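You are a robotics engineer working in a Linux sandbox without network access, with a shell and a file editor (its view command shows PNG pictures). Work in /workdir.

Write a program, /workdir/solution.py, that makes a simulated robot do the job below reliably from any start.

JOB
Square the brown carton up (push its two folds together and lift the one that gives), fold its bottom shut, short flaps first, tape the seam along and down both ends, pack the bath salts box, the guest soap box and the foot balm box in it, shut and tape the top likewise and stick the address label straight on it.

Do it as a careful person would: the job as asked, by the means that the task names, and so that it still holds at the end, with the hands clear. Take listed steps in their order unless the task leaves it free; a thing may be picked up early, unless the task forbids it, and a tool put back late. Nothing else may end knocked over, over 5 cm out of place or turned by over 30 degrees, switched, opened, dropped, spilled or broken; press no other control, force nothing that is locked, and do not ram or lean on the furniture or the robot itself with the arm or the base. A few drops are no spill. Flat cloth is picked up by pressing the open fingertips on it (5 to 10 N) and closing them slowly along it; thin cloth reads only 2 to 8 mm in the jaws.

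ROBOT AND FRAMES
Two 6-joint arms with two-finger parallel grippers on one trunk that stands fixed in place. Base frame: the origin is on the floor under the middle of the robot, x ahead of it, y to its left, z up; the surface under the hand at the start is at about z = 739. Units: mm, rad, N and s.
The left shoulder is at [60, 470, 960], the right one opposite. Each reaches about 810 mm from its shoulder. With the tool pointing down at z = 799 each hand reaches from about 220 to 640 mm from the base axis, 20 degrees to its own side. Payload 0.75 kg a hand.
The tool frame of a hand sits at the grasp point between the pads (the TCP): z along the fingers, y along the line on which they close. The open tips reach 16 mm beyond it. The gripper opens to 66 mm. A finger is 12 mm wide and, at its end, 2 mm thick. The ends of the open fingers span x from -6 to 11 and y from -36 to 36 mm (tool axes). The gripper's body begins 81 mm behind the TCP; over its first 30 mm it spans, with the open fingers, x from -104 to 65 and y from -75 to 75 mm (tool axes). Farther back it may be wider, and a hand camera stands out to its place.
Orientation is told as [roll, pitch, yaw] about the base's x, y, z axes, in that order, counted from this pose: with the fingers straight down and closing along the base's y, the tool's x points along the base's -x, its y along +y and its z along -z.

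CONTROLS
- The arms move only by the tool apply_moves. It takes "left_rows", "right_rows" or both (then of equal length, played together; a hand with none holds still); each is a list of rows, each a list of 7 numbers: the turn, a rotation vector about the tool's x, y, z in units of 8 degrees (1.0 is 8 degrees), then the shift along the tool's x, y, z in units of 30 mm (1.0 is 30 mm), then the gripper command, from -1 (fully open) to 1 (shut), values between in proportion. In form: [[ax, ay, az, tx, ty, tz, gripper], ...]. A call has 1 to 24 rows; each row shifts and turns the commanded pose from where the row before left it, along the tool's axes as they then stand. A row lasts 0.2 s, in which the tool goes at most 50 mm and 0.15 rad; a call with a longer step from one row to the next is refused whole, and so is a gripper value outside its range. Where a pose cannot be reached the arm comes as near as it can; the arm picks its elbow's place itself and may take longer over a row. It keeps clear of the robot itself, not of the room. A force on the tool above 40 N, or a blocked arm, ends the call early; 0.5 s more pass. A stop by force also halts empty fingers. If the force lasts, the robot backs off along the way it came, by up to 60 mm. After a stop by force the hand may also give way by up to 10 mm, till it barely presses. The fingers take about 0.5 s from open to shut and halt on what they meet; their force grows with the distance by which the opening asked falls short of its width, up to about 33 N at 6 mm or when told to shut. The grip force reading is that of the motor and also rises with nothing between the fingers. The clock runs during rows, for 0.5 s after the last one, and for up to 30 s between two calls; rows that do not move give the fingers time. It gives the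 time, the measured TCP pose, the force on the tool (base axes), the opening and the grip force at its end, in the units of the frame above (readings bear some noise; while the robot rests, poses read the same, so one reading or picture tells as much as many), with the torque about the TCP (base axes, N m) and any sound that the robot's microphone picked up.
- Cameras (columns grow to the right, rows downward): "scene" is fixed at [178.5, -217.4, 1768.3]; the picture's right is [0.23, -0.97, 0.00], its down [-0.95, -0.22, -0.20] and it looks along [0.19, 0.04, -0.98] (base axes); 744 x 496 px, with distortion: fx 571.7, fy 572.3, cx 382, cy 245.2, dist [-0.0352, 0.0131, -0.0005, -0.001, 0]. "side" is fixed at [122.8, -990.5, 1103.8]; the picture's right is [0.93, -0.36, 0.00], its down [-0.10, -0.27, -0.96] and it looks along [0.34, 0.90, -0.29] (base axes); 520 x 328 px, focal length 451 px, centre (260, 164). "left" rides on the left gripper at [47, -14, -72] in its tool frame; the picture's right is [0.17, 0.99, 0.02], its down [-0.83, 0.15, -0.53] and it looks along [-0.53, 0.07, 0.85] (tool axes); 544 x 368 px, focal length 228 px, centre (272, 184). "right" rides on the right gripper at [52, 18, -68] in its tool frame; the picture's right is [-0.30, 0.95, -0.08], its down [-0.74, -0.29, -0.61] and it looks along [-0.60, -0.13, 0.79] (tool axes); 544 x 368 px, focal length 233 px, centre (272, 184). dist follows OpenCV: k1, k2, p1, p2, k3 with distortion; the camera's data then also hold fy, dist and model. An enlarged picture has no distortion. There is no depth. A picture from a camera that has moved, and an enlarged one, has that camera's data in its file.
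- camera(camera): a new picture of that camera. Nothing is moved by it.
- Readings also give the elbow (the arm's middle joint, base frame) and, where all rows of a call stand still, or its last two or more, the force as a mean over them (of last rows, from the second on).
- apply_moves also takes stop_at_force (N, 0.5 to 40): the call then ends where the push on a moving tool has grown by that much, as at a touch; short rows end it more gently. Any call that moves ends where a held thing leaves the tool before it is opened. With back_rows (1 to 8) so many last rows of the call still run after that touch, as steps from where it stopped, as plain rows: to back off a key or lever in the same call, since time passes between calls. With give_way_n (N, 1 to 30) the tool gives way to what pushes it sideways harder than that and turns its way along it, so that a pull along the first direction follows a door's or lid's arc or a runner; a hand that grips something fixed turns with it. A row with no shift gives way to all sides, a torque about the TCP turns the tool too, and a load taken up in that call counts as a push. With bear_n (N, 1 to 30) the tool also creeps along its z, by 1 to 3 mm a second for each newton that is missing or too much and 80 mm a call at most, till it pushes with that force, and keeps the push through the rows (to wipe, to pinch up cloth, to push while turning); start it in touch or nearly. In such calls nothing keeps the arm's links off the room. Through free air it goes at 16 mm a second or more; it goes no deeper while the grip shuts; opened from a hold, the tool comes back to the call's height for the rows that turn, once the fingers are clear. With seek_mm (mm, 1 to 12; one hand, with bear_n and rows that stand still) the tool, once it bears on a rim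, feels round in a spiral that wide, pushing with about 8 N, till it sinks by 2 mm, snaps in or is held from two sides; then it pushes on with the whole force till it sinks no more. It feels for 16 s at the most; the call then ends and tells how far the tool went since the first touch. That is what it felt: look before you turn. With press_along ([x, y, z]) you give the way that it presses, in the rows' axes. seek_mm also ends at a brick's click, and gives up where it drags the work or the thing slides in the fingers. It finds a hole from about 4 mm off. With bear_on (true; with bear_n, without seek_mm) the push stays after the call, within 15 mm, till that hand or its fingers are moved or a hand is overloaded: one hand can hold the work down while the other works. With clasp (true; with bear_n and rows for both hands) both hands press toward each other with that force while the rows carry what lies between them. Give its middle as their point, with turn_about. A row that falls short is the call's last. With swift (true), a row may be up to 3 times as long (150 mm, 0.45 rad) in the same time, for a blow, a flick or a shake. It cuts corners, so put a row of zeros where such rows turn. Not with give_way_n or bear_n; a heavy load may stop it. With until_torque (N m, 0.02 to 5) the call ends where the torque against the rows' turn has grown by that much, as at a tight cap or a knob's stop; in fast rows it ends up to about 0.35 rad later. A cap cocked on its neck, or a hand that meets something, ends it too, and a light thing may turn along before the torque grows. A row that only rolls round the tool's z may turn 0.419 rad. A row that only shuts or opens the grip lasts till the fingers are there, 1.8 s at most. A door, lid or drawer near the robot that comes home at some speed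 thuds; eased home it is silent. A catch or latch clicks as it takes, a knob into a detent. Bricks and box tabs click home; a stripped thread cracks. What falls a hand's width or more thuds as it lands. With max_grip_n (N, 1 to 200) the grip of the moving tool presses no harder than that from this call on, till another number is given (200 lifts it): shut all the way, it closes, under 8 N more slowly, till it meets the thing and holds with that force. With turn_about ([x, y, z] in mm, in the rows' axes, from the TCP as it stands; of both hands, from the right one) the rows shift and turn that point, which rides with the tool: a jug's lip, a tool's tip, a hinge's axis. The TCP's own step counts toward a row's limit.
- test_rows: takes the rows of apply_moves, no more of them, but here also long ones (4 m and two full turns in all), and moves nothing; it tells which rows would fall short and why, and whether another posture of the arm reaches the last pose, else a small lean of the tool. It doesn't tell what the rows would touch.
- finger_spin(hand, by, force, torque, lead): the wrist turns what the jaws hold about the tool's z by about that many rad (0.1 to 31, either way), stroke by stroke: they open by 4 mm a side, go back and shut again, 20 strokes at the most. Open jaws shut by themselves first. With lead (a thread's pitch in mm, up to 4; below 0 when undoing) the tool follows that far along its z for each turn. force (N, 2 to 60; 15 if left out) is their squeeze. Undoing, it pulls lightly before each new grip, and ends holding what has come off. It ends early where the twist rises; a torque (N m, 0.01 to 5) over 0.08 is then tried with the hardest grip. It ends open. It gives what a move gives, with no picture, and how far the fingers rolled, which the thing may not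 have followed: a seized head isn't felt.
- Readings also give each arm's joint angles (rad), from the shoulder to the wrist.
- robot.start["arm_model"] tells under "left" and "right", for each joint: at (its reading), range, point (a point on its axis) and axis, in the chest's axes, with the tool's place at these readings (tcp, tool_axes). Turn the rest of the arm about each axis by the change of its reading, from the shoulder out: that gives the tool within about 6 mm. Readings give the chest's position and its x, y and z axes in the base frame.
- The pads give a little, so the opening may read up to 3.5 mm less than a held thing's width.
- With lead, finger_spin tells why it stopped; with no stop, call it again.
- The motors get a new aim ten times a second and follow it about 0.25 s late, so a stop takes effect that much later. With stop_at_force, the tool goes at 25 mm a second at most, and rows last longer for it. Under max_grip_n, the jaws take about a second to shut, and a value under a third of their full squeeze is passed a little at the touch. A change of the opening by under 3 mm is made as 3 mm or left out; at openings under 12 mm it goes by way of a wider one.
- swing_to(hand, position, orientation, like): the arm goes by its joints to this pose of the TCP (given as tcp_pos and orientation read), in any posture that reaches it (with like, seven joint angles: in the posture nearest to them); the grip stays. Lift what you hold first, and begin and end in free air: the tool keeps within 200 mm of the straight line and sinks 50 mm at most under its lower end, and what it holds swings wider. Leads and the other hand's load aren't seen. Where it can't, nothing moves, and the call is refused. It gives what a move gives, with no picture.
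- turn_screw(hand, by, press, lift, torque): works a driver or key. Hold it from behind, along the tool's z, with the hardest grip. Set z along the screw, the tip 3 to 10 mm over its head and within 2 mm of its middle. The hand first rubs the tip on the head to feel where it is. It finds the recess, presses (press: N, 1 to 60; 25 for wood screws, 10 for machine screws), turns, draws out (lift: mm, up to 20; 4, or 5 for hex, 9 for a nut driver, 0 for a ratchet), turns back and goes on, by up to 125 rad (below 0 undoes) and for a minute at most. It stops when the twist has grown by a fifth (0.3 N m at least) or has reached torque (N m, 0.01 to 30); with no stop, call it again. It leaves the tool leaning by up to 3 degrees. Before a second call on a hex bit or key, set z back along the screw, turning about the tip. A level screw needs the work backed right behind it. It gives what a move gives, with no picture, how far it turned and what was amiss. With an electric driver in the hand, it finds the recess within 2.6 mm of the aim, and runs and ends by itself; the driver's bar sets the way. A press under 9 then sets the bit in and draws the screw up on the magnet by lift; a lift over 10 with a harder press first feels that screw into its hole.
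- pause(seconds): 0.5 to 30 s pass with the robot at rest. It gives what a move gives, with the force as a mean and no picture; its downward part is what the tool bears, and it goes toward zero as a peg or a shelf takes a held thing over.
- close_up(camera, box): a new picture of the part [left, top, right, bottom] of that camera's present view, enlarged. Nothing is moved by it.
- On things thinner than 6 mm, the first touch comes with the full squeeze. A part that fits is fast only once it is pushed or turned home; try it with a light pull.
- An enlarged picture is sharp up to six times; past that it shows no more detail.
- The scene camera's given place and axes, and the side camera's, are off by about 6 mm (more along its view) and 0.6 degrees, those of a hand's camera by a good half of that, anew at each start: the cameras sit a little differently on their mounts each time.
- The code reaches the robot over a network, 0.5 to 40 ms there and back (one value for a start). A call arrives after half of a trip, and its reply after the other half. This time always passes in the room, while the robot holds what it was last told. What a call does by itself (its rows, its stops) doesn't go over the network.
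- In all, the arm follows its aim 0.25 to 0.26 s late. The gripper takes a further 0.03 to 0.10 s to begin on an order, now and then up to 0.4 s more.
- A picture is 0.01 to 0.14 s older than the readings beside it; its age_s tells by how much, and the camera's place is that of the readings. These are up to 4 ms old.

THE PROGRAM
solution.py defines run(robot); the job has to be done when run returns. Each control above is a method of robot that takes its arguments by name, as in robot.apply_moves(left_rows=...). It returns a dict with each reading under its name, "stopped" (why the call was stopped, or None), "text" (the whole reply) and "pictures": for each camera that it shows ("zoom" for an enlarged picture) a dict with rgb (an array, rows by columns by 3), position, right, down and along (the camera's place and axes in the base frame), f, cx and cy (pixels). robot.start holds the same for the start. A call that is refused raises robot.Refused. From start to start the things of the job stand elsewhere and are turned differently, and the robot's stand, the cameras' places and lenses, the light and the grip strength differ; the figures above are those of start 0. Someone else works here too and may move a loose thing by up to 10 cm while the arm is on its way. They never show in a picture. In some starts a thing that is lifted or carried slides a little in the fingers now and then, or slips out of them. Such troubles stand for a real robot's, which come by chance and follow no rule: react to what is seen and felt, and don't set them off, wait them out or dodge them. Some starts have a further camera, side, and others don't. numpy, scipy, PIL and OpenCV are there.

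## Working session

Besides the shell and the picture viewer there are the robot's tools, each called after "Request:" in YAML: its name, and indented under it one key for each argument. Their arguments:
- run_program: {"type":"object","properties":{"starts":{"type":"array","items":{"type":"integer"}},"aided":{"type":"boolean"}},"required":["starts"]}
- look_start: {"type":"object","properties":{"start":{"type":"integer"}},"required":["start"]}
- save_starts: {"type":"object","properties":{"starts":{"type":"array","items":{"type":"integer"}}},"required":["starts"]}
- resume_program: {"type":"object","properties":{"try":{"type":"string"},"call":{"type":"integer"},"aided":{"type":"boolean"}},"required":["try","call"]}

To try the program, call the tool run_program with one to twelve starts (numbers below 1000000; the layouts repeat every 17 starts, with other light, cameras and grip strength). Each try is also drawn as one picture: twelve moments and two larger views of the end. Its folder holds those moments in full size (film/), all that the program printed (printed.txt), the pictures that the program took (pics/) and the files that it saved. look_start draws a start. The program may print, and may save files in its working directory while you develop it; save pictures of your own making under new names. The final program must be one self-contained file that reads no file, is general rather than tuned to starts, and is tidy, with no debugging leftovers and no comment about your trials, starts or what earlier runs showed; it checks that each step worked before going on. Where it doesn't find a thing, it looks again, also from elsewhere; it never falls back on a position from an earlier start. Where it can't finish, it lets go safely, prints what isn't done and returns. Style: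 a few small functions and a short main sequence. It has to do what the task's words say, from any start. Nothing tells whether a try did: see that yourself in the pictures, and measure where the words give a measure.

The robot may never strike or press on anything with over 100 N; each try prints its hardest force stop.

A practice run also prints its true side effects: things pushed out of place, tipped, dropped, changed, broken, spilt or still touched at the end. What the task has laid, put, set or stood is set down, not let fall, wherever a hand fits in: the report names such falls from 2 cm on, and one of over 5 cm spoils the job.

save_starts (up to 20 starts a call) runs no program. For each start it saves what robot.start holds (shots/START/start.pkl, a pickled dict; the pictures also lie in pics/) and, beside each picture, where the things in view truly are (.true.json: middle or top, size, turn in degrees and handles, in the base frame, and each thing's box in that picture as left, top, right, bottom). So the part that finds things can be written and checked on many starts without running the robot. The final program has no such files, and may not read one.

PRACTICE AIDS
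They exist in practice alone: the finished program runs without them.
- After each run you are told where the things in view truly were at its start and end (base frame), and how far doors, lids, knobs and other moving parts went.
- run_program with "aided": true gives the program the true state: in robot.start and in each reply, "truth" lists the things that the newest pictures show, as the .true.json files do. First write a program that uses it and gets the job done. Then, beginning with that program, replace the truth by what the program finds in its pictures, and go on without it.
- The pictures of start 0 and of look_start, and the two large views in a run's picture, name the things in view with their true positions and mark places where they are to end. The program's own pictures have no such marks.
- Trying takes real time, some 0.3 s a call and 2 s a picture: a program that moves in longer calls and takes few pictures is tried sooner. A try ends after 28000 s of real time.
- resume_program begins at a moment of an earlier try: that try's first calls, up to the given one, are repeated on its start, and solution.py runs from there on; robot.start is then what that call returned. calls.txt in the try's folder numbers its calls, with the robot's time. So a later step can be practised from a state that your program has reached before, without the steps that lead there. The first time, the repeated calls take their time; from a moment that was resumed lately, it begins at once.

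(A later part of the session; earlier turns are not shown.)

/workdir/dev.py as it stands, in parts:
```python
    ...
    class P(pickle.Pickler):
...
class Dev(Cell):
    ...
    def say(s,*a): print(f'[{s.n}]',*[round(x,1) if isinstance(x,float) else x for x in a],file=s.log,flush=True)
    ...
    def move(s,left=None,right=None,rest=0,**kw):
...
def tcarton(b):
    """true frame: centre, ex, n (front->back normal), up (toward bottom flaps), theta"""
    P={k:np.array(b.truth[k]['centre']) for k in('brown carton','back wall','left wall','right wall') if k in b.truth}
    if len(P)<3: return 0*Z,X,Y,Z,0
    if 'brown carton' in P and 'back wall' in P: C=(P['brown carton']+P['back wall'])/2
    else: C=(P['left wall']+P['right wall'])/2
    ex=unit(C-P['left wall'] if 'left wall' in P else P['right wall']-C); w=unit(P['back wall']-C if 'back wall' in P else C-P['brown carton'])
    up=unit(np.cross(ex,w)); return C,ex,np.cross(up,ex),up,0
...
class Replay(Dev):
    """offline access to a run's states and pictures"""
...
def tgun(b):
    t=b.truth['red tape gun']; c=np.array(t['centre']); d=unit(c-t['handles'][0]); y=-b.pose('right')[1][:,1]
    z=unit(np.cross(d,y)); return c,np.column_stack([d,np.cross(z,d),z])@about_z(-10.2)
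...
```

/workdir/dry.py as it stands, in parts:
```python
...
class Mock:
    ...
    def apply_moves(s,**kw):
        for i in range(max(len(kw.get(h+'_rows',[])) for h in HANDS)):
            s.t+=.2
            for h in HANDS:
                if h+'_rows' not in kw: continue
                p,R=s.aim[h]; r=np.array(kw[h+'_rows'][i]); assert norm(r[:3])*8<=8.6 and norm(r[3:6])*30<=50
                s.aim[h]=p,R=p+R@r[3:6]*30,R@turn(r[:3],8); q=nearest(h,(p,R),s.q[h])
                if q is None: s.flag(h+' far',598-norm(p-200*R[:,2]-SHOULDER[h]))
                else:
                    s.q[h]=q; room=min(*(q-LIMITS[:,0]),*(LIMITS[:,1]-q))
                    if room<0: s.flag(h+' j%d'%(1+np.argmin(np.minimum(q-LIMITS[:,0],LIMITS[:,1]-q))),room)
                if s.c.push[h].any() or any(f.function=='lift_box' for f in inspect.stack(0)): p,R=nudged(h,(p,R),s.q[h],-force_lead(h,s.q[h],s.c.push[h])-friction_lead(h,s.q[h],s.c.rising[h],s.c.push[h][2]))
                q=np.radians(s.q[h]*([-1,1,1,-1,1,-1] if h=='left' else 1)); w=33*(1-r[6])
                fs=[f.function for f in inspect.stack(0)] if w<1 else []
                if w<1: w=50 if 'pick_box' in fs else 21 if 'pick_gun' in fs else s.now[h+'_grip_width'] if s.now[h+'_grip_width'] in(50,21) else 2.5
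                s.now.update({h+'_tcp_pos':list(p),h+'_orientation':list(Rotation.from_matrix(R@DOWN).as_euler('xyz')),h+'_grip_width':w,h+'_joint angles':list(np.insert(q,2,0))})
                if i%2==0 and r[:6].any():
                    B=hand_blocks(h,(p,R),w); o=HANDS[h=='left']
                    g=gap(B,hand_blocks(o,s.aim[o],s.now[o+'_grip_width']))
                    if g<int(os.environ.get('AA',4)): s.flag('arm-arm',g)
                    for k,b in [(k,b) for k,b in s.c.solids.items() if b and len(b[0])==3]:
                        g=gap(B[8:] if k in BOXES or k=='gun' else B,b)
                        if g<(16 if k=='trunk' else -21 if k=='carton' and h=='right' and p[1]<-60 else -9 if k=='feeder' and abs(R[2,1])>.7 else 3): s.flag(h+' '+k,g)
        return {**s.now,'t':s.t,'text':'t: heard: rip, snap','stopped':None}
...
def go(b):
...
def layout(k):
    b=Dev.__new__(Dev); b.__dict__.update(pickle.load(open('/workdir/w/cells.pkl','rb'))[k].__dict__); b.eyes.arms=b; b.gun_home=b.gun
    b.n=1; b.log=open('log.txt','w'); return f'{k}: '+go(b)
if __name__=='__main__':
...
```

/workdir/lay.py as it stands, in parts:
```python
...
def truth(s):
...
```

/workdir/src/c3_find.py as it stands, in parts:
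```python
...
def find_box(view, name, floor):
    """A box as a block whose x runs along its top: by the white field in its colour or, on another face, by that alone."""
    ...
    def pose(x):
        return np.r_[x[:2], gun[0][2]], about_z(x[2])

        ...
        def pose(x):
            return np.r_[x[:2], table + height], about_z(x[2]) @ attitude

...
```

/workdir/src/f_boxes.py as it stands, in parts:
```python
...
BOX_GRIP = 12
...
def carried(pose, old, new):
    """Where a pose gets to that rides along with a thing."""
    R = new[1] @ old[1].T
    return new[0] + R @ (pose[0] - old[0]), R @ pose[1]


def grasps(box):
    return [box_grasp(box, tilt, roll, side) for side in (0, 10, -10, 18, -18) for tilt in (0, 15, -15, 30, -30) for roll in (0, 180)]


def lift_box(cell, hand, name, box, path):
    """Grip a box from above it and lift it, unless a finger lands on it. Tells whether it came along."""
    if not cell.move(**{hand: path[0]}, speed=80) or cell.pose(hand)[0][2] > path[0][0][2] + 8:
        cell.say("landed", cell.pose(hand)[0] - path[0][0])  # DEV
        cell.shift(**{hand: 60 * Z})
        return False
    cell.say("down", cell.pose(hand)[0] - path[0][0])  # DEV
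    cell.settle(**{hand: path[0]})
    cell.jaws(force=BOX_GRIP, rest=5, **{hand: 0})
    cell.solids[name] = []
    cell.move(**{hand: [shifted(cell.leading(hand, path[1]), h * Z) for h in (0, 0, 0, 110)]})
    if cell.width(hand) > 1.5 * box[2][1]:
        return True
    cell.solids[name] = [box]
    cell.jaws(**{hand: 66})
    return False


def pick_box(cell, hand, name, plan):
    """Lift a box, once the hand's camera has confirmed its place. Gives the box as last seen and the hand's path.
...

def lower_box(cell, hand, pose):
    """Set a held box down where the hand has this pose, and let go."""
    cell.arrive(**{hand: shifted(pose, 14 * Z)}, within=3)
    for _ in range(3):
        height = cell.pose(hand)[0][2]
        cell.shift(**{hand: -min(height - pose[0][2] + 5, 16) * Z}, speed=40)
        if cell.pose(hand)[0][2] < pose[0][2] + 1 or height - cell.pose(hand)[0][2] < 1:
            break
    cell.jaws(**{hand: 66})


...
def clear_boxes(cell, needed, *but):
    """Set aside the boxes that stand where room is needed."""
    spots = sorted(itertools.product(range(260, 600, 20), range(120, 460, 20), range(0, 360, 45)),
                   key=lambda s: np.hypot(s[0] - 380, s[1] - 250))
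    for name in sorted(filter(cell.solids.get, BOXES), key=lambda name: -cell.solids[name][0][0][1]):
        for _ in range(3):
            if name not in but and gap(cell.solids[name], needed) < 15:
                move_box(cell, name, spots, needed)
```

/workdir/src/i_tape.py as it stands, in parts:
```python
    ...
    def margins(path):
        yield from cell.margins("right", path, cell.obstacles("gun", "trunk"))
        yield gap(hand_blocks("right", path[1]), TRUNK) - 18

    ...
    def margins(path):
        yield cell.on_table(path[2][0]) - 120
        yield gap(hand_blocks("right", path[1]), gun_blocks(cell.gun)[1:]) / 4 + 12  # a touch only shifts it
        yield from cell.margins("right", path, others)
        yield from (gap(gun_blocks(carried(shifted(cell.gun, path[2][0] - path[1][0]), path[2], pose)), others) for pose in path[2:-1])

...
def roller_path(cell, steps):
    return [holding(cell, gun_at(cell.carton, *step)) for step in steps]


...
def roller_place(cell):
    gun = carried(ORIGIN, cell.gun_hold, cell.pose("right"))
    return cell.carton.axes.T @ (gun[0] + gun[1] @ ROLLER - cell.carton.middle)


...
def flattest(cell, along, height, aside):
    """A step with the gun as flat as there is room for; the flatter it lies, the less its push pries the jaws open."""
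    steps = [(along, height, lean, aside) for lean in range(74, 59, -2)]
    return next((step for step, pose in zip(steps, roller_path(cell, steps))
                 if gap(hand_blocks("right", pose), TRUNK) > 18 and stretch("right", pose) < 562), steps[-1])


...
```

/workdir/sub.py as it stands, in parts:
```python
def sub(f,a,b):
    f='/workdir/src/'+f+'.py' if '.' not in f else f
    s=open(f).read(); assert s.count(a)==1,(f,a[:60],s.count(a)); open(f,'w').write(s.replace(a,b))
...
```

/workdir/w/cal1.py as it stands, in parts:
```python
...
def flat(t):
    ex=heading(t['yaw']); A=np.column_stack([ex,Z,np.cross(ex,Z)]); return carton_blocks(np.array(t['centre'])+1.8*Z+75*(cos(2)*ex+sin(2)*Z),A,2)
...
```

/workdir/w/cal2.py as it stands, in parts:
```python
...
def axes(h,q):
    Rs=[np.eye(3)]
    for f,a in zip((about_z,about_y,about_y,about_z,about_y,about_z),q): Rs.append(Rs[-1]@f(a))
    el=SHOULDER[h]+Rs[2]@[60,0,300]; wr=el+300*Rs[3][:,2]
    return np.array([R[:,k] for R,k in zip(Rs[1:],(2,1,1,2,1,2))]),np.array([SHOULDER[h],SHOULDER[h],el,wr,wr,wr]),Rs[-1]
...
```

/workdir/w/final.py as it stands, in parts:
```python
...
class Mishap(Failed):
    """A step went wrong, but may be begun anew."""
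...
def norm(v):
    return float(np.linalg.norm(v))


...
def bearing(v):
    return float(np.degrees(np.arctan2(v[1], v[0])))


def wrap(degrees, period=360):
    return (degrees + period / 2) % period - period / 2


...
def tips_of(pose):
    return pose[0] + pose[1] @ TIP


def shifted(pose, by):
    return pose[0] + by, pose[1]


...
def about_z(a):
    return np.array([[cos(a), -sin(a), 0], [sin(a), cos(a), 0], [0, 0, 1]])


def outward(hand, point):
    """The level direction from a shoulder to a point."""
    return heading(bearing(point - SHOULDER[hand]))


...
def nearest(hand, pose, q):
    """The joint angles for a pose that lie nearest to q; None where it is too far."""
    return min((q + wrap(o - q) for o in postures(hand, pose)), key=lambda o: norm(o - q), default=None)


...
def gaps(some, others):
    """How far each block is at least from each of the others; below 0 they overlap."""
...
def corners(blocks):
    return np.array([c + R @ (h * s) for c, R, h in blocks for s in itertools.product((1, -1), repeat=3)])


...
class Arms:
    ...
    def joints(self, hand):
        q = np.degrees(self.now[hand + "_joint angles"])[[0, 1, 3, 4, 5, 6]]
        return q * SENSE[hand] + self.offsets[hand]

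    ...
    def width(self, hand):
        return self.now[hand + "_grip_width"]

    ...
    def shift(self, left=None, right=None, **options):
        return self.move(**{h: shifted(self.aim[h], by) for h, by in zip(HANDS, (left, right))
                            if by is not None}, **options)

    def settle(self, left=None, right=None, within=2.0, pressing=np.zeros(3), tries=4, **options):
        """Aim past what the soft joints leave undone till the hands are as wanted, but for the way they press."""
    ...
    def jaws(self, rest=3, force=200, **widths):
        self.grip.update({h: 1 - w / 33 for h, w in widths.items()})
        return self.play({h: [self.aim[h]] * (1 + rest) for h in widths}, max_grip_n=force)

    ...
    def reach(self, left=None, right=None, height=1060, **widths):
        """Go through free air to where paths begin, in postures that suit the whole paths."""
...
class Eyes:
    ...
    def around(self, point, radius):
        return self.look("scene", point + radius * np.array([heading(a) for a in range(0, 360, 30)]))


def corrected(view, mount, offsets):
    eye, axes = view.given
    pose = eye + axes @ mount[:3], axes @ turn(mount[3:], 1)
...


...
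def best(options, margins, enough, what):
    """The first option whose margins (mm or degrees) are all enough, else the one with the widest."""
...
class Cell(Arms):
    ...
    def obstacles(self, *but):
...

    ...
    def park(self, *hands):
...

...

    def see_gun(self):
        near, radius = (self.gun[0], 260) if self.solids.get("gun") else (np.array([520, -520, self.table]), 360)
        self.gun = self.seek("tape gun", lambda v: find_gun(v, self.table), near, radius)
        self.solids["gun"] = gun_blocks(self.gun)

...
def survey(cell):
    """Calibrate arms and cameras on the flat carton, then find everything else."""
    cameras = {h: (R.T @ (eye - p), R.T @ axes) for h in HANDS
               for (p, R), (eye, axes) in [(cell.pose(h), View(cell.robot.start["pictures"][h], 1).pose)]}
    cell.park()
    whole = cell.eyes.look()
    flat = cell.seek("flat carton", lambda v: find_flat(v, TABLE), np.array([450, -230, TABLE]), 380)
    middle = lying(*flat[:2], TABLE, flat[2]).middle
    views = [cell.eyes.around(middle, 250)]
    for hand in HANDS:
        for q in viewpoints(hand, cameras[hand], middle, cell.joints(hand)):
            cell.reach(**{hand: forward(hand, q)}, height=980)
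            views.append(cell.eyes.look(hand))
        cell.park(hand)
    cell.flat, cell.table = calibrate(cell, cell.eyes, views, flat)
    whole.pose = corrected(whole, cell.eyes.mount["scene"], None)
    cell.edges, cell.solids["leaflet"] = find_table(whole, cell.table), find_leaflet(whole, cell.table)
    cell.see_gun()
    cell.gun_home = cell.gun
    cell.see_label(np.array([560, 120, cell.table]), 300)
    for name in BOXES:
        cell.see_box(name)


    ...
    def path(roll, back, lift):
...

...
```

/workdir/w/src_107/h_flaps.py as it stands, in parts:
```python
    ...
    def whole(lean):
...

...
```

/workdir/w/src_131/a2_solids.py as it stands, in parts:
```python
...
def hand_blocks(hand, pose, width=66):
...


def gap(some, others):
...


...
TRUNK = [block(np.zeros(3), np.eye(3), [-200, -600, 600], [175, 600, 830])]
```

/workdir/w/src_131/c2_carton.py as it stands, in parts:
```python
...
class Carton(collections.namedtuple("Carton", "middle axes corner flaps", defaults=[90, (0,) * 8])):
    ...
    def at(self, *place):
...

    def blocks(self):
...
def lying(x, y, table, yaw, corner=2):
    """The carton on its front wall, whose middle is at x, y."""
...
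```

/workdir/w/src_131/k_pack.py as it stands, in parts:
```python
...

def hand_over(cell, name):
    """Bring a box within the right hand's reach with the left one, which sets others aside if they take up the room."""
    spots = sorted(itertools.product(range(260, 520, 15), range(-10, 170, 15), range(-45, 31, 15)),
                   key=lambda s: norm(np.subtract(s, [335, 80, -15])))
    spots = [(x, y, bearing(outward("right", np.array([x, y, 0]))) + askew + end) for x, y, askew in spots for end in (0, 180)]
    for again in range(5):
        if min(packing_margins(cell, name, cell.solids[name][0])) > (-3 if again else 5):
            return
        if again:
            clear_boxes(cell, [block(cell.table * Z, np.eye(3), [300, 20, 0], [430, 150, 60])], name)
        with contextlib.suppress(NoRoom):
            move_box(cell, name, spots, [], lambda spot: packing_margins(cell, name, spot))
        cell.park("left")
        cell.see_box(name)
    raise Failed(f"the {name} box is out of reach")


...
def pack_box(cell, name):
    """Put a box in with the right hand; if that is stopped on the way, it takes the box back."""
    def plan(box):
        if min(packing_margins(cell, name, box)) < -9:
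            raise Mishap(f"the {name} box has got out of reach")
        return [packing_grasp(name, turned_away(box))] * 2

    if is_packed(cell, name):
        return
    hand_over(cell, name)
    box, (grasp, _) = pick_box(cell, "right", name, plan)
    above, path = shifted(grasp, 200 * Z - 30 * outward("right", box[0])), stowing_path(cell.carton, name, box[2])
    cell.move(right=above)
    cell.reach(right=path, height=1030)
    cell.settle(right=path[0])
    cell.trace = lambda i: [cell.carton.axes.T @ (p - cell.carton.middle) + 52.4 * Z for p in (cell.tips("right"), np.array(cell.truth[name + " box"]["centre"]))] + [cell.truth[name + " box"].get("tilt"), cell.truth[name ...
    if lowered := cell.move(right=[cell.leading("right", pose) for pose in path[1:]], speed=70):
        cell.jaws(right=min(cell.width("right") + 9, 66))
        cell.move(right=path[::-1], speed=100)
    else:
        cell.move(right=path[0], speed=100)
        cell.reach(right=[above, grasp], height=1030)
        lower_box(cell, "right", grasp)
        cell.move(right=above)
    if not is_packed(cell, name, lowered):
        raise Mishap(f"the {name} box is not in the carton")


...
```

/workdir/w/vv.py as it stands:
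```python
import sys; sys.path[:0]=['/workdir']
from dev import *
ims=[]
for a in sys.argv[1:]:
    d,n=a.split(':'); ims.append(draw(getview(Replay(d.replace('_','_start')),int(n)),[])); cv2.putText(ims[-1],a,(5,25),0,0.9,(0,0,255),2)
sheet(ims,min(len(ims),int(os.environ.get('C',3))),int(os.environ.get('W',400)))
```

```bash
cd /workdir && grep -n "if cell.carton\|cell.carton is\|not cell.carton\|cell.carton and\|cell.carton or" src/*.py | cut -c1-200; sed -n '/^def lift_fold/,/^def /p' src/g_square.py; sed -n '/def reach/,$p' src/b_arms.py
```

```text
src/g_square.py:203:        elif cell.carton.corner > 12:
src/h_flaps.py:211:        if cell.carton.flaps[side] < 12:
src/h_flaps.py:213:        if cell.carton.flaps[side] < 12:
src/h_flaps.py:219:        if cell.carton.flaps[side] >= 45:
src/h_flaps.py:231:        if cell.carton.flaps[side] < 44:
src/i_tape.py:74:    others = cell.obstacles("gun") + (cell.carton.blocks() if cell.carton else [])
src/i_tape.py:282:    put_gun(cell, cell.gun_home if cell.carton.flaps[4] else cell.gun)
def lift_fold(cell):
    """Open the flat carton far enough for the fingers to get in."""
    for _ in range(8):
        slide_flat(cell)
        frame = flat_frame(cell, cell.flat)
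        begin, axes = fold_pose(frame, 0, 28), pin_axes(cell, frame)[1]
        cell.reach([pin_pose(frame, axes, 15, 50), pin_pose(frame, axes)], [shifted(begin, 70 * Z), begin, fold_pose(frame, 55)],
                   height=950, left_width=0, right_width=66)
        if lies_still(cell) and pin_ledge(cell, axes) and lies_still(cell):
            frame = flat_frame(cell, cell.flat)
            angle = raise_fold(cell, frame)
            cell.move(right=[fold_pose(frame, angle, out) for out in (0, 30)], speed=50)
            cell.move(right=shifted(fold_pose(frame, angle, 44), 70 * Z), speed=80)
        cell.bear("left", 0)
        cell.move([pin_pose(frame, axes, *step) for step in ((-8, 12), (-14, 70))], speed=80)
        cell.park()
        if see_lying(cell, [2, 15, 30], cell.flat) is None:
            cell.flat = cell.seek("flat carton", lambda v: find_flat(v, cell.table), frame[0], 380)
        elif cell.carton.corner > 12:
            return
    raise Failed("the carton would not open")


def hook_pose(tube, roll, out=0):
    def reach(self, left=None, right=None, height=1060, **widths):
        """Go through free air to where paths begin, in postures that suit the whole paths."""
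        self.grip.update({h[:-6]: 1 - w / 33 for h, w in widths.items()})
        goals = {h: best_posture(h, path) for h, path in as_paths(left, right).items()}
        if min(room for _, room in goals.values()) < 0:
            raise Failed("a place is out of reach")

        def way(hand):
            return swing(hand, self.joints(hand), goals[hand][0], height, self.push[hand].any())

        for _ in range(3):
            if self.play({h: [forward(h, q) for q in way(h) + [goals[h][0]] * 2] for h in goals}):
                for hand in self.unsure & set(goals):
                    self.swing_to(hand, goals[hand][0])
                return
            for hand in goals:
                if abs(self.joints(hand)[4]) < 12:  # rows can't steer a straight wrist
                    self.swing_to(hand, next(q for q in way(hand) if abs(q[4]) >= min(20, abs(goals[hand][0][4]))))
        raise Mishap("an arm was stopped on its way")


def friction_lead(hand, q, rising, load):
    """Degrees by which the joints' aims have to run ahead, by what they bear and the way that each last turned."""
    elbow = 60 * cos(q[1]) + 300 * sin(q[1])
    levers = elbow + 300 * sin(q[1] + q[2]) + (forward(hand, q)[0] - SHOULDER[hand]) @ heading(q[0]) / 2
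    strain = np.array([1, (levers + elbow) / 1000, (levers - 1.5 * elbow) / 450, 1, 1, 1])
    return (strain * ([0.12, -0.35, 0.05, 0.1, 0.12, 0.1] - rising * [0.24, 1.65, 0.7, 0.2, 0.4, 0.2])
            - load * rising * [0, 0.1, 0, 0, 0, 0])


def force_lead(hand, q, force):
    """Degrees by which the soft joints' aims have to run ahead for the hand to exert a force."""
    levers = np.array([forward(hand, q + e)[0] - forward(hand, q - e)[0] for e in np.eye(6) / 2]) if force.any() else np.zeros((6, 3))
    return np.degrees(np.degrees(levers) @ force / 1000 / STIFFNESS)


def swing(hand, q, goal, height, loaded):
    """Postures that lead up, across and down from one to another, turning the wrist while high."""
    far, pace = (460, 0.5) if loaded else (500, 1)
    way, ends = [q], [forward(hand, q)[0], forward(hand, goal)[0]]
    high = [SHOULDER[hand] + outward(hand, p) * np.clip(norm((p - SHOULDER[hand])[:2]), 330, far)
            + Z * (max(height, p[2]) - SHOULDER[hand][2]) for p in ends]
    for point, wrist in (high[0], q[3:]), (high[1], goal[3:]), (ends[1], goal[3:]):
        p, w = forward(hand, q)[0], q[3:].copy()
        steps = np.linspace(0, 1, int(max(norm(point - p) / 10, np.abs(wrist - w).sum() / 3)) + 2)[1:]
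        steerable = np.cumsum((np.abs(w[1] + steps * (wrist[1] - w[1])) > 20) + 0.001)
        for t, twist in zip(steps, steerable / steerable[-1]):
            q = place_with_wrist(hand, np.r_[q[:3], w + [twist, t, t] * (wrist - w)], p + t * (point - p))
            way.append(q)
    return thinned(hand, way + [goal], pace)


def as_paths(left, right):
    return {h: [p] if isinstance(p, tuple) else list(p) for h, p in zip(HANDS, (left, right)) if p is not None}


def thinned(hand, way, pace):
    """As few postures of a fine path as a row's limits allow."""
    kept = way[:1]
    for q, ahead in zip(way, way[1:]):
        if row_count(forward(hand, kept[-1]), forward(hand, ahead), 46 * pace, 8 * pace) > 1 or np.abs(ahead - kept[-1]).max() > 14 * pace:
            kept.append(q)
    return kept[1:] + way[-1:]


def row_count(a, b, step, angle):
    return int(max(norm(b[0] - a[0]) / step, norm(rotvec(a[1].T @ b[1])) / angle)) + 1
```

```bash
cd /workdir && python3 - <<'E'
from sub import *
sub('e_cell','''    whole.pose = corrected(''','''    cell.carton = lying(*cell.flat[:2], cell.table, cell.flat[2])
    whole.pose = corrected(''')
sub('i_tape','cell.obstacles("gun") + (cell.carton.blocks() if cell.carton else [])','cell.obstacles("gun") + cell.carton.blocks()')
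sub('e_cell','''    def see_gun(self):''','''    def review_boxes(self):
        """Take note of boxes on the table that have been moved, as far as they are in sight."""
        for name in filter(self.solids.get, BOXES):
            before = self.solids[name][0][0]
            if (box := find_box(self.eyes.around(before, 200), name, self.table)) and 12 < norm(box[0] - before) < 150:
                self.say("moved", name, before, box[0], self.truth.get(name + " box", {}).get("centre"))  # DEV
                self.solids[name] = [box]

    def see_gun(self):''')
s=open('src/f_boxes.py').read()
a=s.index('def lift_box'); b=s.index('    cell.jaws(force=BOX_GRIP')
s=s[:a]+'''def descend(cell, hand, pose):
    """Go down to a pose, and up again if the hand or its load lands on something before. Tells whether it got there."""
    if cell.move(**{hand: pose}, speed=80) and cell.pose(hand)[0][2] < pose[0][2] + 8:
        cell.say("down", hand, cell.pose(hand)[0] - pose[0])  # DEV
        cell.settle(**{hand: pose})
        return True
    cell.say("landed", cell.pose(hand)[0] - pose[0])  # DEV
    cell.shift(**{hand: 60 * Z})
    return False


def lift_box(cell, hand, name, box, path):
    """Grip a box from above it and lift it. Tells whether it came along."""
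    if not descend(cell, hand, path[0]):
        return False
'''+s[b:]
a=s.index('def lower_box')
s=s[:a]+'''def set_box(cell, hand, pose, height=900):
    """Carry a held box to where the hand has this pose, set it down and let go. Tells whether that place was free."""
    cell.reach(**{hand: [shifted(pose, 110 * Z), pose]}, height=height)
    if not descend(cell, hand, shifted(pose, 10 * Z)):
        return False
    for _ in range(3):
        before = cell.pose(hand)[0][2]
        cell.shift(**{hand: -min(before - pose[0][2] + 5, 16) * Z}, speed=40)
        if cell.pose(hand)[0][2] < pose[0][2] + 1 or before - cell.pose(hand)[0][2] < 1:
            break
    cell.jaws(**{hand: 66})
    cell.shift(**{hand: 90 * Z})
    return True


@persistent
def move_box(cell, hand, name, spots, keep_clear, also=lambda spot: ()):
    """Carry a box to the best of some places (x, y, yaw)."""
    chosen = {}

    def plan(box):
        def place_margins(spot):
            yield min(map(cell.on_table, corners([spot]))) / 2 + 10
            yield gap([spot], others + keep_clear) - 15
            yield from also(spot)
            yield from cell.margins(hand, [shifted(carried(grasp[1], drawn, spot), h * Z) for h in (110, 0)], others)

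        others = cell.obstacles(name)
        grasp = best(grasps(box), lambda g: cell.margins(hand, [shifted(g[0], 70 * Z), g[0], shifted(g[1], 110 * Z)], others), 7, f"grasp the {name} box")
        drawn = shifted(box, tips_of(grasp[1]) - tips_of(grasp[0]))
        chosen["spot"] = best(((np.array([x, y, box[0][2]]), about_z(yaw), box[2]) for x, y, yaw in spots),
                              place_margins, 12, f"put the {name} box")
        return grasp + [carried(grasp[1], drawn, chosen["spot"])]

    cell.park(*set(HANDS) - {hand})
    cell.review_boxes()
    _, back, place = pick_box(cell, hand, name, plan)[1]
    cell.review_boxes()
    if gap([chosen["spot"]], cell.obstacles(name)) < 8 or not set_box(cell, hand, place):
        set_box(cell, hand, back)
        raise Mishap(f"the place for the {name} box is taken")
    cell.solids[name] = [chosen["spot"]]


def shared_spots():
    """Places for a box that both hands reach, the handiest first."""
    spots = sorted(itertools.product(range(260, 520, 15), range(-10, 170, 15), range(-45, 31, 15)),
                   key=lambda s: norm(np.subtract(s, [335, 80, -15])))
    return [(x, y, bearing(outward("right", np.array([x, y, 0]))) + askew + end) for x, y, askew in spots for end in (0, 180)]


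def clear_boxes(cell, needed, *but):
    """Set aside the boxes that stand where room is needed; the right hand passes on those that the left can't take."""
    spots = sorted(itertools.product(range(260, 600, 20), range(120, 460, 20), range(0, 360, 45)),
                   key=lambda s: np.hypot(s[0] - 380, s[1] - 250))
    cell.review_boxes()
    for name in 3 * sorted(filter(cell.solids.get, BOXES), key=lambda name: -cell.solids[name][0][0][1]):
        if name not in but and gap(cell.solids[name], needed) < 15:
            try:
                move_box(cell, "left", name, spots, needed)
            except NoRoom:
                move_box(cell, "right", name, shared_spots(), cell.carton.blocks(), lambda spot: [620 - norm(spot[0] - SHOULDER["left"])])
'''
open('src/f_boxes.py','w').write(s)
s=open('src/k_pack.py').read()
a=s.index('    spots = sorted('); b=s.index('    for again in range(5)')
s=s[:a]+s[b:]
s=s.replace('move_box(cell, name, spots, [],','move_box(cell, "left", name, shared_spots(), [],')
s=s.replace('''        cell.reach(right=[above, grasp], height=1030)
        lower_box(cell, "right", grasp)
''','''        set_box(cell, "right", grasp, 1030)
''')
s=s.replace('''        return
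    hand_over(cell, name)''','''        return
    cell.review_boxes()
    hand_over(cell, name)''')
open('src/k_pack.py','w').write(s)
s=open('dry.py').read()
s=s.replace("f.function=='lift_box'","f.function=='descend'").replace("b.gun_home=b.gun\n","b.gun_home=b.gun; b.carton=lying(*b.flat[:2],b.table,b.flat[2])\n")
open('dry.py','w').write(s)
E
grep -n "lower_box" src/*.py; grep -n "^def lying" -A6 src/c2_carton.py; python3 - <<'E'
import sys; sys.path[:0]=['/workdir']
from dev import *
np.set_printoptions(precision=0,suppress=True,linewidth=200)
def show(d,a,b):
    r=Replay(d); last=None; print(d)
    for k in range(a,b):
        r.at(k)
        if last is not None and norm(r.aim['right'][0]-last)<.01: continue
        last=r.aim['right'][0]; G=tgun(r); T=tcarton(r)
        A=about_z(r.carton.yaw+wrap(bearing(T[1])-r.carton.yaw,180)); p=A.T@(G[0]+G[1]@ROLLER-T[0])
        print(k,'true',p,'believed',roller_place(r),'carton off',r.carton.axes.T@(T[0]-r.carton.middle),round(wrap(bearing(T[1])-r.carton.yaw,180)),'gunY',A.T@G[1][:,2]*57,'F',A.T@r.now['right_force'],r.width('right'))
show('138_start138',583,603); show('138_start138',663,673); show('138_start134',286,297); show('138_start139',252,270);show('138_start131',233,252)
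E
```

```text
35:def lying(x, y, table, yaw, corner=2):
36-    """The carton on its front wall, whose middle is at x, y."""
37-    ex = heading(yaw)
38-    middle = np.array([x, y, table + CARD]) + WIDE / 2 * (cos(corner) * ex + sin(corner) * Z)
39-    return Carton(middle, np.column_stack([ex, Z, np.cross(ex, Z)]), corner)
138_start138
583 true [151.  -4.  65.] believed [150.  -5.  68.] carton off [ 5.  6. -0.] 1 gunY [ -1. -57.   1.] F [-3. -6. -4.] 22.0
588 true [37.  2. 64.] believed [38.  8. 64.] carton off [ 5.  6. -0.] 1 gunY [ -2. -57.   0.] F [ 1. -0. -1.] 22.0
593 true [-57.   3.  64.] believed [-62.   9.  65.] carton off [ 5.  6. -0.] 1 gunY [ -1. -57.   0.] F [ 4. -4.  4.] 22.0
599 true [-129.    4.   37.] believed [-133.    9.   36.] carton off [ 5.  6. -0.] 1 gunY [ -2. -57.  -1.] F [10. -8. -3.] 22.0
601 true [-128.  -16.  -12.] believed [-111.   13.    8.] carton off [ 5.  6. -0.] 1 gunY [ -7. -56.   2.] F [-4.  1. -3.] 23.6
602 true [-134.  -17.   -3.] believed [-109.    9.   10.] carton off [ 5.  6. -0.] 1 gunY [ -7. -56.   4.] F [-11.   7.  -7.] 23.6
138_start138
663 true [-61.   1.  64.] believed [-64.   6.  65.] carton off [ 5.  6. -0.] 1 gunY [ -1. -57.   0.] F [ 5. -4.  5.] 22.0
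669 true [-129.    4.   35.] believed [-132.    7.   35.] carton off [ 5.  6. -0.] 1 gunY [ -1. -57.  -1.] F [10. -7. -4.] 22.0
670 true [-132.  -12.   -8.] believed [-124.   -9.    5.] carton off [ 5.  6. -0.] 1 gunY [ -0. -57.  -0.] F [ 7. -4. -3.] 23.2
671 true [-170.    9.  104.] believed [-156.   11.  111.] carton off [ 5.  6. -0.] 1 gunY [ -2. -57.   0.] F [-2.  2. -8.] 23.2
138_start134
286 true [144. -22.  70.] believed [146. -24.  69.] carton off [4. 1. 1.] -1 gunY [  4. -56.   7.] F [-5. -6. -6.] 21.6
291 true [41. 17. 64.] believed [41.  4. 70.] carton off [4. 1. 1.] -1 gunY [ -1. -57.  -6.] F [2. 4. 6.] 21.6
296 true [-59.  18.  65.] believed [-61.   7.  66.] carton off [4. 0. 1.] -1 gunY [  3. -57.  -6.] F [ 4. -3.  2.] 21.6
138_start139
252 true [154.  -2.  63.] believed [155. -12.  66.] carton off [-0.  3.  1.] 0 gunY [  0. -57.   1.] F [-7. -7. -7.] 22.1
257 true [31. -9. 64.] believed [41.  3. 64.] carton off [0. 3. 1.] 0 gunY [ -3. -57.   2.] F [2. 6. 4.] 21.8
262 true [-55. -11.  63.] believed [-57.   8.  66.] carton off [0. 3. 1.] 0 gunY [ -2. -57.   2.] F [ 4. -3.  3.] 21.8
267 true [-134.  -12.   30.] believed [-133.    9.   36.] carton off [0. 3. 1.] 0 gunY [ -3. -57.  -2.] F [-0.  1. -2.] 21.8
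269 true [-126.  -11.  -23.] believed [-114.   17.    7.] carton off [0. 3. 1.] 0 gunY [ -3. -57.  -3.] F [-6.  1. -2.] 22.9
138_start131
233 true [143.   3.  61.] believed [152.  -9.  63.] carton off [ 6. -6. -2.] -1 gunY [  1. -57.   0.] F [-5. -7. -6.] 22.4
238 true [26. -6. 62.] believed [41.  2. 64.] carton off [ 6. -7. -2.] -1 gunY [ -1. -57.   0.] F [2. 6. 4.] 21.9
243 true [-70.  -9.  63.] believed [-61.   6.  66.] carton off [ 6. -7. -2.] -1 gunY [  1. -57.   0.] F [ 4. -4.  3.] 21.9
248 true [-140.  -11.   32.] believed [-132.    7.   36.] carton off [ 6. -7. -2.] -1 gunY [ -1. -57.  -1.] F [ 1.  0. -2.] 21.9
250 true [-125.  -12.  -11.] believed [-109.   15.    8.] carton off [ 6. -7. -2.] -1 gunY [ -1. -57.  -2.] F [-5. -0. -1.] 22.7
251 true [-128.  -18.   -1.] believed [-101.   10.   13.] carton off [ 6. -7. -2.] -1 gunY [ -4. -57.   2.] F [-7.  6. -5.] 23.0
```

```bash
cd /workdir && cat src/a2_solids.py; python3 - <<'E'
import sys; sys.path[:0]=['/workdir']
from dev import *
np.set_printoptions(precision=0,suppress=True,linewidth=200)
for d,ks in (('138_start138',(302,599,669,739,811,881)),('138_start128',(344,672)),('138_start134',(372,719))):
  r=Replay(d)
  for k in ks:
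    r.at(k); st=[flattest(r,*s,-6) for s in DOWNWARD]; P=roller_path(r,st)
    print(d[-3:],k,r.carton.middle,round(r.carton.yaw),[s[2] for s in st],'trunk',np.array([gap(hand_blocks('right',p),TRUNK) for p in P]),'left',np.array([gap(hand_blocks('right',p),hand_blocks('left',r.pose('left'),0)) for p in P]),'j',r.joints('right'),nearest('right',P[1],r.joints('right')))
E
sed -n '/^ *7[3-9][0-9] /p' runs/138_start138/calls.txt | grep -i -B1 -A1 "force" | cut -c1-250 | head
```

```text
# ---------------------------------------------------------------- solids, as lists of blocks

def block(origin, R, low, high):
    low, high = np.asarray(low, float), np.asarray(high, float)
    return origin + R @ (low + high) / 2, R, np.abs(high - low) / 2


def finger_blocks(pose, width):
    slices = (4, 16, 8, 5), (-14, 4, 14, 11), (-34, -14, 21, 18), (-75, -34, 29, 22)
    return [block(*pose, [-x, s * width / 2, low], [x, s * (width / 2 + y), high])
            for low, high, x, y in slices for s in (1, -1)]


def body_blocks(hand, pose):
    """The gripper's body with its cameras, the wrist and the forearm."""
    parts = (([-30, -75, -100], [30, 75, -77]), ([-112, -26, -138], [15, 26, -95]),
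             ([15, -28, -90], [68, 28, -64]), ([-36, -36, -225], [36, 36, -125]))
    blocks = [block(*pose, *part) for part in parts]
    for q in postures(hand, pose)[:1]:
        blocks.append(block(pose[0] - 200 * pose[1][:, 2], about_z(q[0]) @ about_y(q[1] + q[2]),
                            [-30, -30, -300], [30, 30, 20]))
    return blocks


def gaps(some, others):
    """How far each block is at least from each of the others; below 0 they overlap."""
    ca, Ra, ha = (np.array(v)[:, None] for v in zip(*some))
    cb, Rb, hb = (np.array(v)[None] for v in zip(*others))
    A, B = np.broadcast_arrays(Ra.swapaxes(-1, -2), Rb.swapaxes(-1, -2))
    across = np.cross(A[:, :, :, None], B[:, :, None]).reshape(*A.shape[:2], 9, 3) + 1e-9
    axes = np.concatenate([A, B, across / np.linalg.norm(across, axis=-1, keepdims=True)], axis=2)
    spans = sum((np.abs(axes @ R) * h[:, :, None]).sum(-1) for R, h in ((Ra, ha), (Rb, hb)))
    return (np.abs((axes * (ca - cb)[:, :, None]).sum(-1)) - spans).max(-1)


def hand_blocks(hand, pose, width=66):
    return finger_blocks(pose, width) + body_blocks(hand, pose)


def gap(some, others):
    return float(gaps(some, others).min()) if some and others else np.inf


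def corners(blocks):
    return np.array([c + R @ (h * s) for c, R, h in blocks for s in itertools.product((1, -1), repeat=3)])


TRUNK = [block(np.zeros(3), np.eye(3), [-200, -600, 600], [175, 600, 830])]
138 302 [ 411. -177.  860.] -46 [74, 74, 74, 74, 74] trunk [96. 97. 86. 76. 66.] left [131. 130. 130. 130. 130.] j [ 93.  32.  75. -71.  83.  40.] [ 94.  37.  80. -79.  87.  39.]
138 599 [ 386. -156.  785.] -57 [60, 64, 66, 66, 66] trunk [75. 60. 42. 32. 22.] left [81. 86. 88. 89. 90.] j [ 90.  57.  45. -69.  93.  37.] [ 90.  52.  56. -71.  91.  40.]
138 669 [ 386. -156.  785.] -57 [60, 62, 64, 66, 66] trunk [76. 69. 50. 33. 23.] left [80. 85. 87. 88. 89.] j [ 91.  57.  43. -68.  94.  36.] [ 90.  50.  57. -69.  91.  40.]
138 739 [ 386. -156.  785.] -57 [60, 62, 64, 66, 66] trunk [76. 69. 50. 33. 23.] left [80. 84. 86. 87. 88.] j [ 91.  58.  42. -69.  94.  36.] [ 90.  50.  57. -70.  91.  40.]
138 811 [ 386. -156.  785.] -57 [60, 64, 66, 66, 66] trunk [76. 61. 42. 32. 22.] left [81. 86. 88. 88. 89.] j [ 91.  58.  43. -69.  93.  36.] [ 90.  52.  56. -71.  91.  39.]
138 881 [ 386. -156.  785.] -57 [60, 62, 66, 66, 66] trunk [76. 69. 43. 33. 23.] left [80. 85. 87. 88. 89.] j [ 90.  57.  43. -68.  93.  36.] [ 90.  50.  57. -69.  91.  40.]
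128 344 [ 416. -180.  871.] -46 [74, 74, 74, 74, 74] trunk [107. 108.  97.  87.  77.] left [141. 141. 137. 133. 130.] j [ 93.  30.  76. -69.  85.  39.] [ 94.  35.  82. -78.  89.  39.]
128 672 [ 409. -163.  796.] -56 [60, 70, 72, 72, 70] trunk [89. 50. 31. 21. 19.] left [85. 91. 93. 93. 94.] j [ 90.  53.  49. -68.  92.  37.] [ 90.  54.  56. -74.  93.  36.]
134 372 [ 376. -159.  856.] -48 [74, 74, 74, 74, 74] trunk [88. 89. 78. 68. 58.] left [142. 142. 141. 138. 134.] j [ 97.  33.  77. -75.  83.  45.] [ 98.  38.  82. -82.  86.  42.]
134 719 [ 379. -164.  782.] -57 [60, 68, 70, 68, 66] trunk [72. 42. 23. 21. 19.] left [90. 96. 98. 98. 99.] j [ 92.  55.  48. -68.  94.  39.] [ 92.  54.  56. -72.  95.  39.]
```

```bash
cd /workdir && python3 - <<'E'
import sys; sys.path[:0]=['/workdir']
from dev import *
np.set_printoptions(precision=0,suppress=True,linewidth=200)
r=Replay('138_start138')
for k in (599,600,601,669,670,739,740,811,812,881,882,883):
    r.at(k); P=r.pose('right'); B=hand_blocks('right',P,22); g=gaps(B,TRUNK)[:,0]; c=corners([B[g.argmin()]])
    print(k,P[0],r.aim['right'][0],g[8:],c[np.argmin(c[:,0]+c[:,2])],r.joints('right'),r.now['right_force'],r.now['right_moment'],r.now['t'])
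E
grep -n "passed" runs/138_start138/calls.txt | cut -c1-200; sed -n 700,703p runs/138_start138/calls.txt | cut -c1-200
```

```text
599 [243.  86. 947.] [243.  86. 947.] [ 67. 121.  89. 115. 152.] [123. 103. 905.] [ 90.  57.  45. -69.  93.  37.] [-0.4, -12.7, -3.0] [0.41, 0.32, 0.12] 1248.3
600 [252.  71. 915.] [243.  86. 947.] [ 32.  86.  56.  79. 112.] [133.  85. 869.] [ 90.  55.  55. -71.  89.  44.] [-2.0, -4.6, -1.5] [0.63, 0.5, -0.02] 1253.8
601 [252.  71. 914.] [263.  66. 913.] [ 31.  85.  54.  77. 110.] [133.  85. 868.] [ 90.  55.  55. -71.  89.  45.] [-2.0, 3.9, -3.1] [0.54, 0.4, -0.26] 1254.6
669 [240.  85. 947.] [241.  86. 948.] [ 68. 122.  90. 116. 153.] [119. 103. 906.] [ 91.  57.  43. -68.  94.  36.] [0.0, -12.2, -3.9] [0.34, 0.24, 0.13] 1412.4
670 [230.  71. 915.] [230.  71. 915.] [ 36.  91.  59.  85. 121.] [109.  87. 875.] [ 92.  55.  53. -67.  92.  42.] [0.9, -7.7, -3.3] [0.34, 0.12, 0.21] 1413.7
739 [239.  87. 949.] [241.  87. 948.] [ 70. 124.  92. 118. 156.] [118. 105. 908.] [ 91.  58.  42. -69.  94.  36.] [-0.3, -5.8, -3.1] [0.35, 0.29, 0.15] 1570.5
740 [232.  75. 919.] [232.  75. 919.] [ 40.  94.  63.  89. 124.] [111.  91. 878.] [ 91.  56.  51. -68.  92.  41.] [0.8, -9.4, -3.1] [0.36, 0.1, 0.2] 1571.8
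811 [241.  87. 948.] [242.  87. 948.] [ 68. 122.  90. 116. 153.] [121. 105. 906.] [ 91.  58.  43. -69.  93.  36.] [1.4, -11.7, -3.4] [0.35, 0.27, 0.13] 1731.2
812 [231.  75. 917.] [231.  75. 917.] [ 37.  91.  60.  85. 120.] [111.  90. 874.] [ 92.  56.  52. -69.  92.  41.] [0.2, -7.3, -3.8] [0.33, 0.04, 0.05] 1732.5
881 [242.  86. 950.] [242.  86. 948.] [ 72. 126.  93. 120. 158.] [121. 104. 910.] [ 90.  57.  43. -68.  93.  36.] [0.5, -6.5, -2.2] [0.37, 0.28, 0.09] 1890.0
882 [250.  67. 931.] [242.  86. 948.] [ 52. 106.  73.  99. 135.] [130.  84. 890.] [ 90.  52.  57. -69.  89.  44.] [-2.2, 4.2, -1.6] [0.57, 0.53, -0.22] 1895.4
883 [250.  68. 921.] [264.  63. 919.] [ 42.  96.  62.  89. 124.] [130.  84. 880.] [ 90.  53.  57. -69.  88.  46.] [-2.9, 4.7, -1.7] [0.59, 0.52, -0.2] 1896.4
700 1482.2 s apply_moves
701 1483.4 s apply_moves
702 1485.0 s apply_moves
703 1485.0 s close_up
```

```bash
cd /workdir; cat w/t48.py; grep -n "def gun_blocks" -A32 src/c3_find.py
```

```text
import sys,os,cv2,numpy as np
sys.path[:0]=['/workdir']
from dev import sheet
ims=[]
for a in sys.argv[1:]:
    r,n=a.split(':'); d='/workdir/runs/'+r.replace('_','_start')+'/pics/'
    fs=sorted(f for f in os.listdir(d) if f.endswith('.png')); i=fs.index(n+'_zoom.png')
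    for f in fs[i:i+3]:
        im=(255*(cv2.imread(d+f)/255.)**0.7).astype(np.uint8); im=cv2.resize(im,(180,130),interpolation=cv2.INTER_AREA); cv2.putText(im,r+':'+f[:-4],(2,12),0,.4,(0,0,255),1); ims.append(im)
sheet(ims,9,180,130)
109:def gun_blocks(pose):
110-    return ([block(*pose, [-153, -29, -14], [-26, -6, 14]), block(*pose, [80, -63, -29], [154, -5, 29])]
111-            + disc(pose, ROLL, 53, -29, 29, 4))
112-
113-
114-def refind_gun(view, gun):
115-    """The tape gun that lies about where it lay, by its red handle and hub."""
116-    def pose(x):
117-        return np.r_[x[:2], gun[0][2]], about_z(x[2])
118-
119-    mask = view.mask(RED)
120-    x, seen = fit(lambda x: [(view, view.pose, gun_blocks(pose(x))[:1] + disc(pose(x), ROLL, 37, 23, 25, 9), mask)],
121-                  [*gun[0][:2], bearing(gun[1][:, 0])], [20, 20, 10], (12, 5), step=4)
122-    refind_gun.dbg = x, seen  # DEV
123-    return pose(x) if seen[0] > 0.45 else None
124-
125-
126-def fit_gun(view, mask, pose, guess, doubt):
127-    """Fit pose(numbers) to the gun's red and amber parts, some of which its grey side plate hides."""
128-    arms = view.hiding
129-
130-    def scenery(x):
131-        gun = pose(x)
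132-        view.hiding = arms + [block(*gun, [-30, -62, -30], [150, 35, -26])]
133-        handle, tape = gun_blocks(gun)[0], block(gun[0] + gun[1] @ ROLLER, gun[1] @ about_z(117), [0, 11, -24], [100, 12, 24])
134-        return [(view, view.pose, [handle, tape] + disc(gun, ROLL, 53, -24, 24, 9) + disc(gun, ROLLER, 12, -24, 24, 4), mask)]
135-
136-    x, seen = fit(scenery, guess, doubt, (20, 8, 4))
137-    fit_gun.dbg = scenery(x)[0][2]  # DEV
138-    view.hiding = arms
139-    return x, seen[0]
140-
141-
```

```bash
cd /workdir && for s in 136 137 130; do grep -B4 shown runs/138_start$s/log.txt | tail -5 | cut -c1-110; done; C=3 W=540 python3 w/vv.py 138_136:661 138_137:633 138_130:639 138_136:660 138_137:632 138_130:638
```

```text
[656] seen [ 407.  -161.5  -50.9   91.    90.    90.    90.    90. ] [92.] [ 406.5 -161.   791. ]  |
[657] tape [-44. -41. -42. -43. -41. -41. -43. -43. -42. -42. -43. -41. -40. -40. -40. -39. -40. -39. -39. -38
[660] tape [-31. -32. -33. -33. -35.]
[661] tape [-30. -29. -29. -31. -30.]
[663] shown [np.float64(1.0), np.float64(1.0), np.float64(1.0)]
[628] seen [ 410.4 -171.2  -51.7   90.8   90.    90.    90.    90. ] [92.1] [ 409.5 -172.   785. ]  |
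[629] tape [ -1.  -4.  -8. -12. -14. -18. -22. -25. -26. -28. -30. -31. -31. -34. -36. -37. -39. -38. -38. -39
[632] tape [-38. -39. -38. -38. -38.]
[633] tape [-22. -24. -22. -20. -20.]
[635] shown [np.float64(1.0), np.float64(1.0), np.float64(1.0)]
[634] seen [ 386.5 -179.2  -58.    91.8   90.    90.    90.    90. ] [85.8] [ 388.5 -184.   783. ]  |
[635] tape [-41. -39. -39. -40. -40. -39. -40. -39. -40. -40. -39. -40. -40. -40. -39. -38. -40. -39. -39. -39
[638] tape [-35. -36. -37. -37. -37.]
[639] tape [-18. -18. -18. -17. -18.]
[641] shown [np.float64(1.0), np.float64(1.0), np.float64(1.0)]
```

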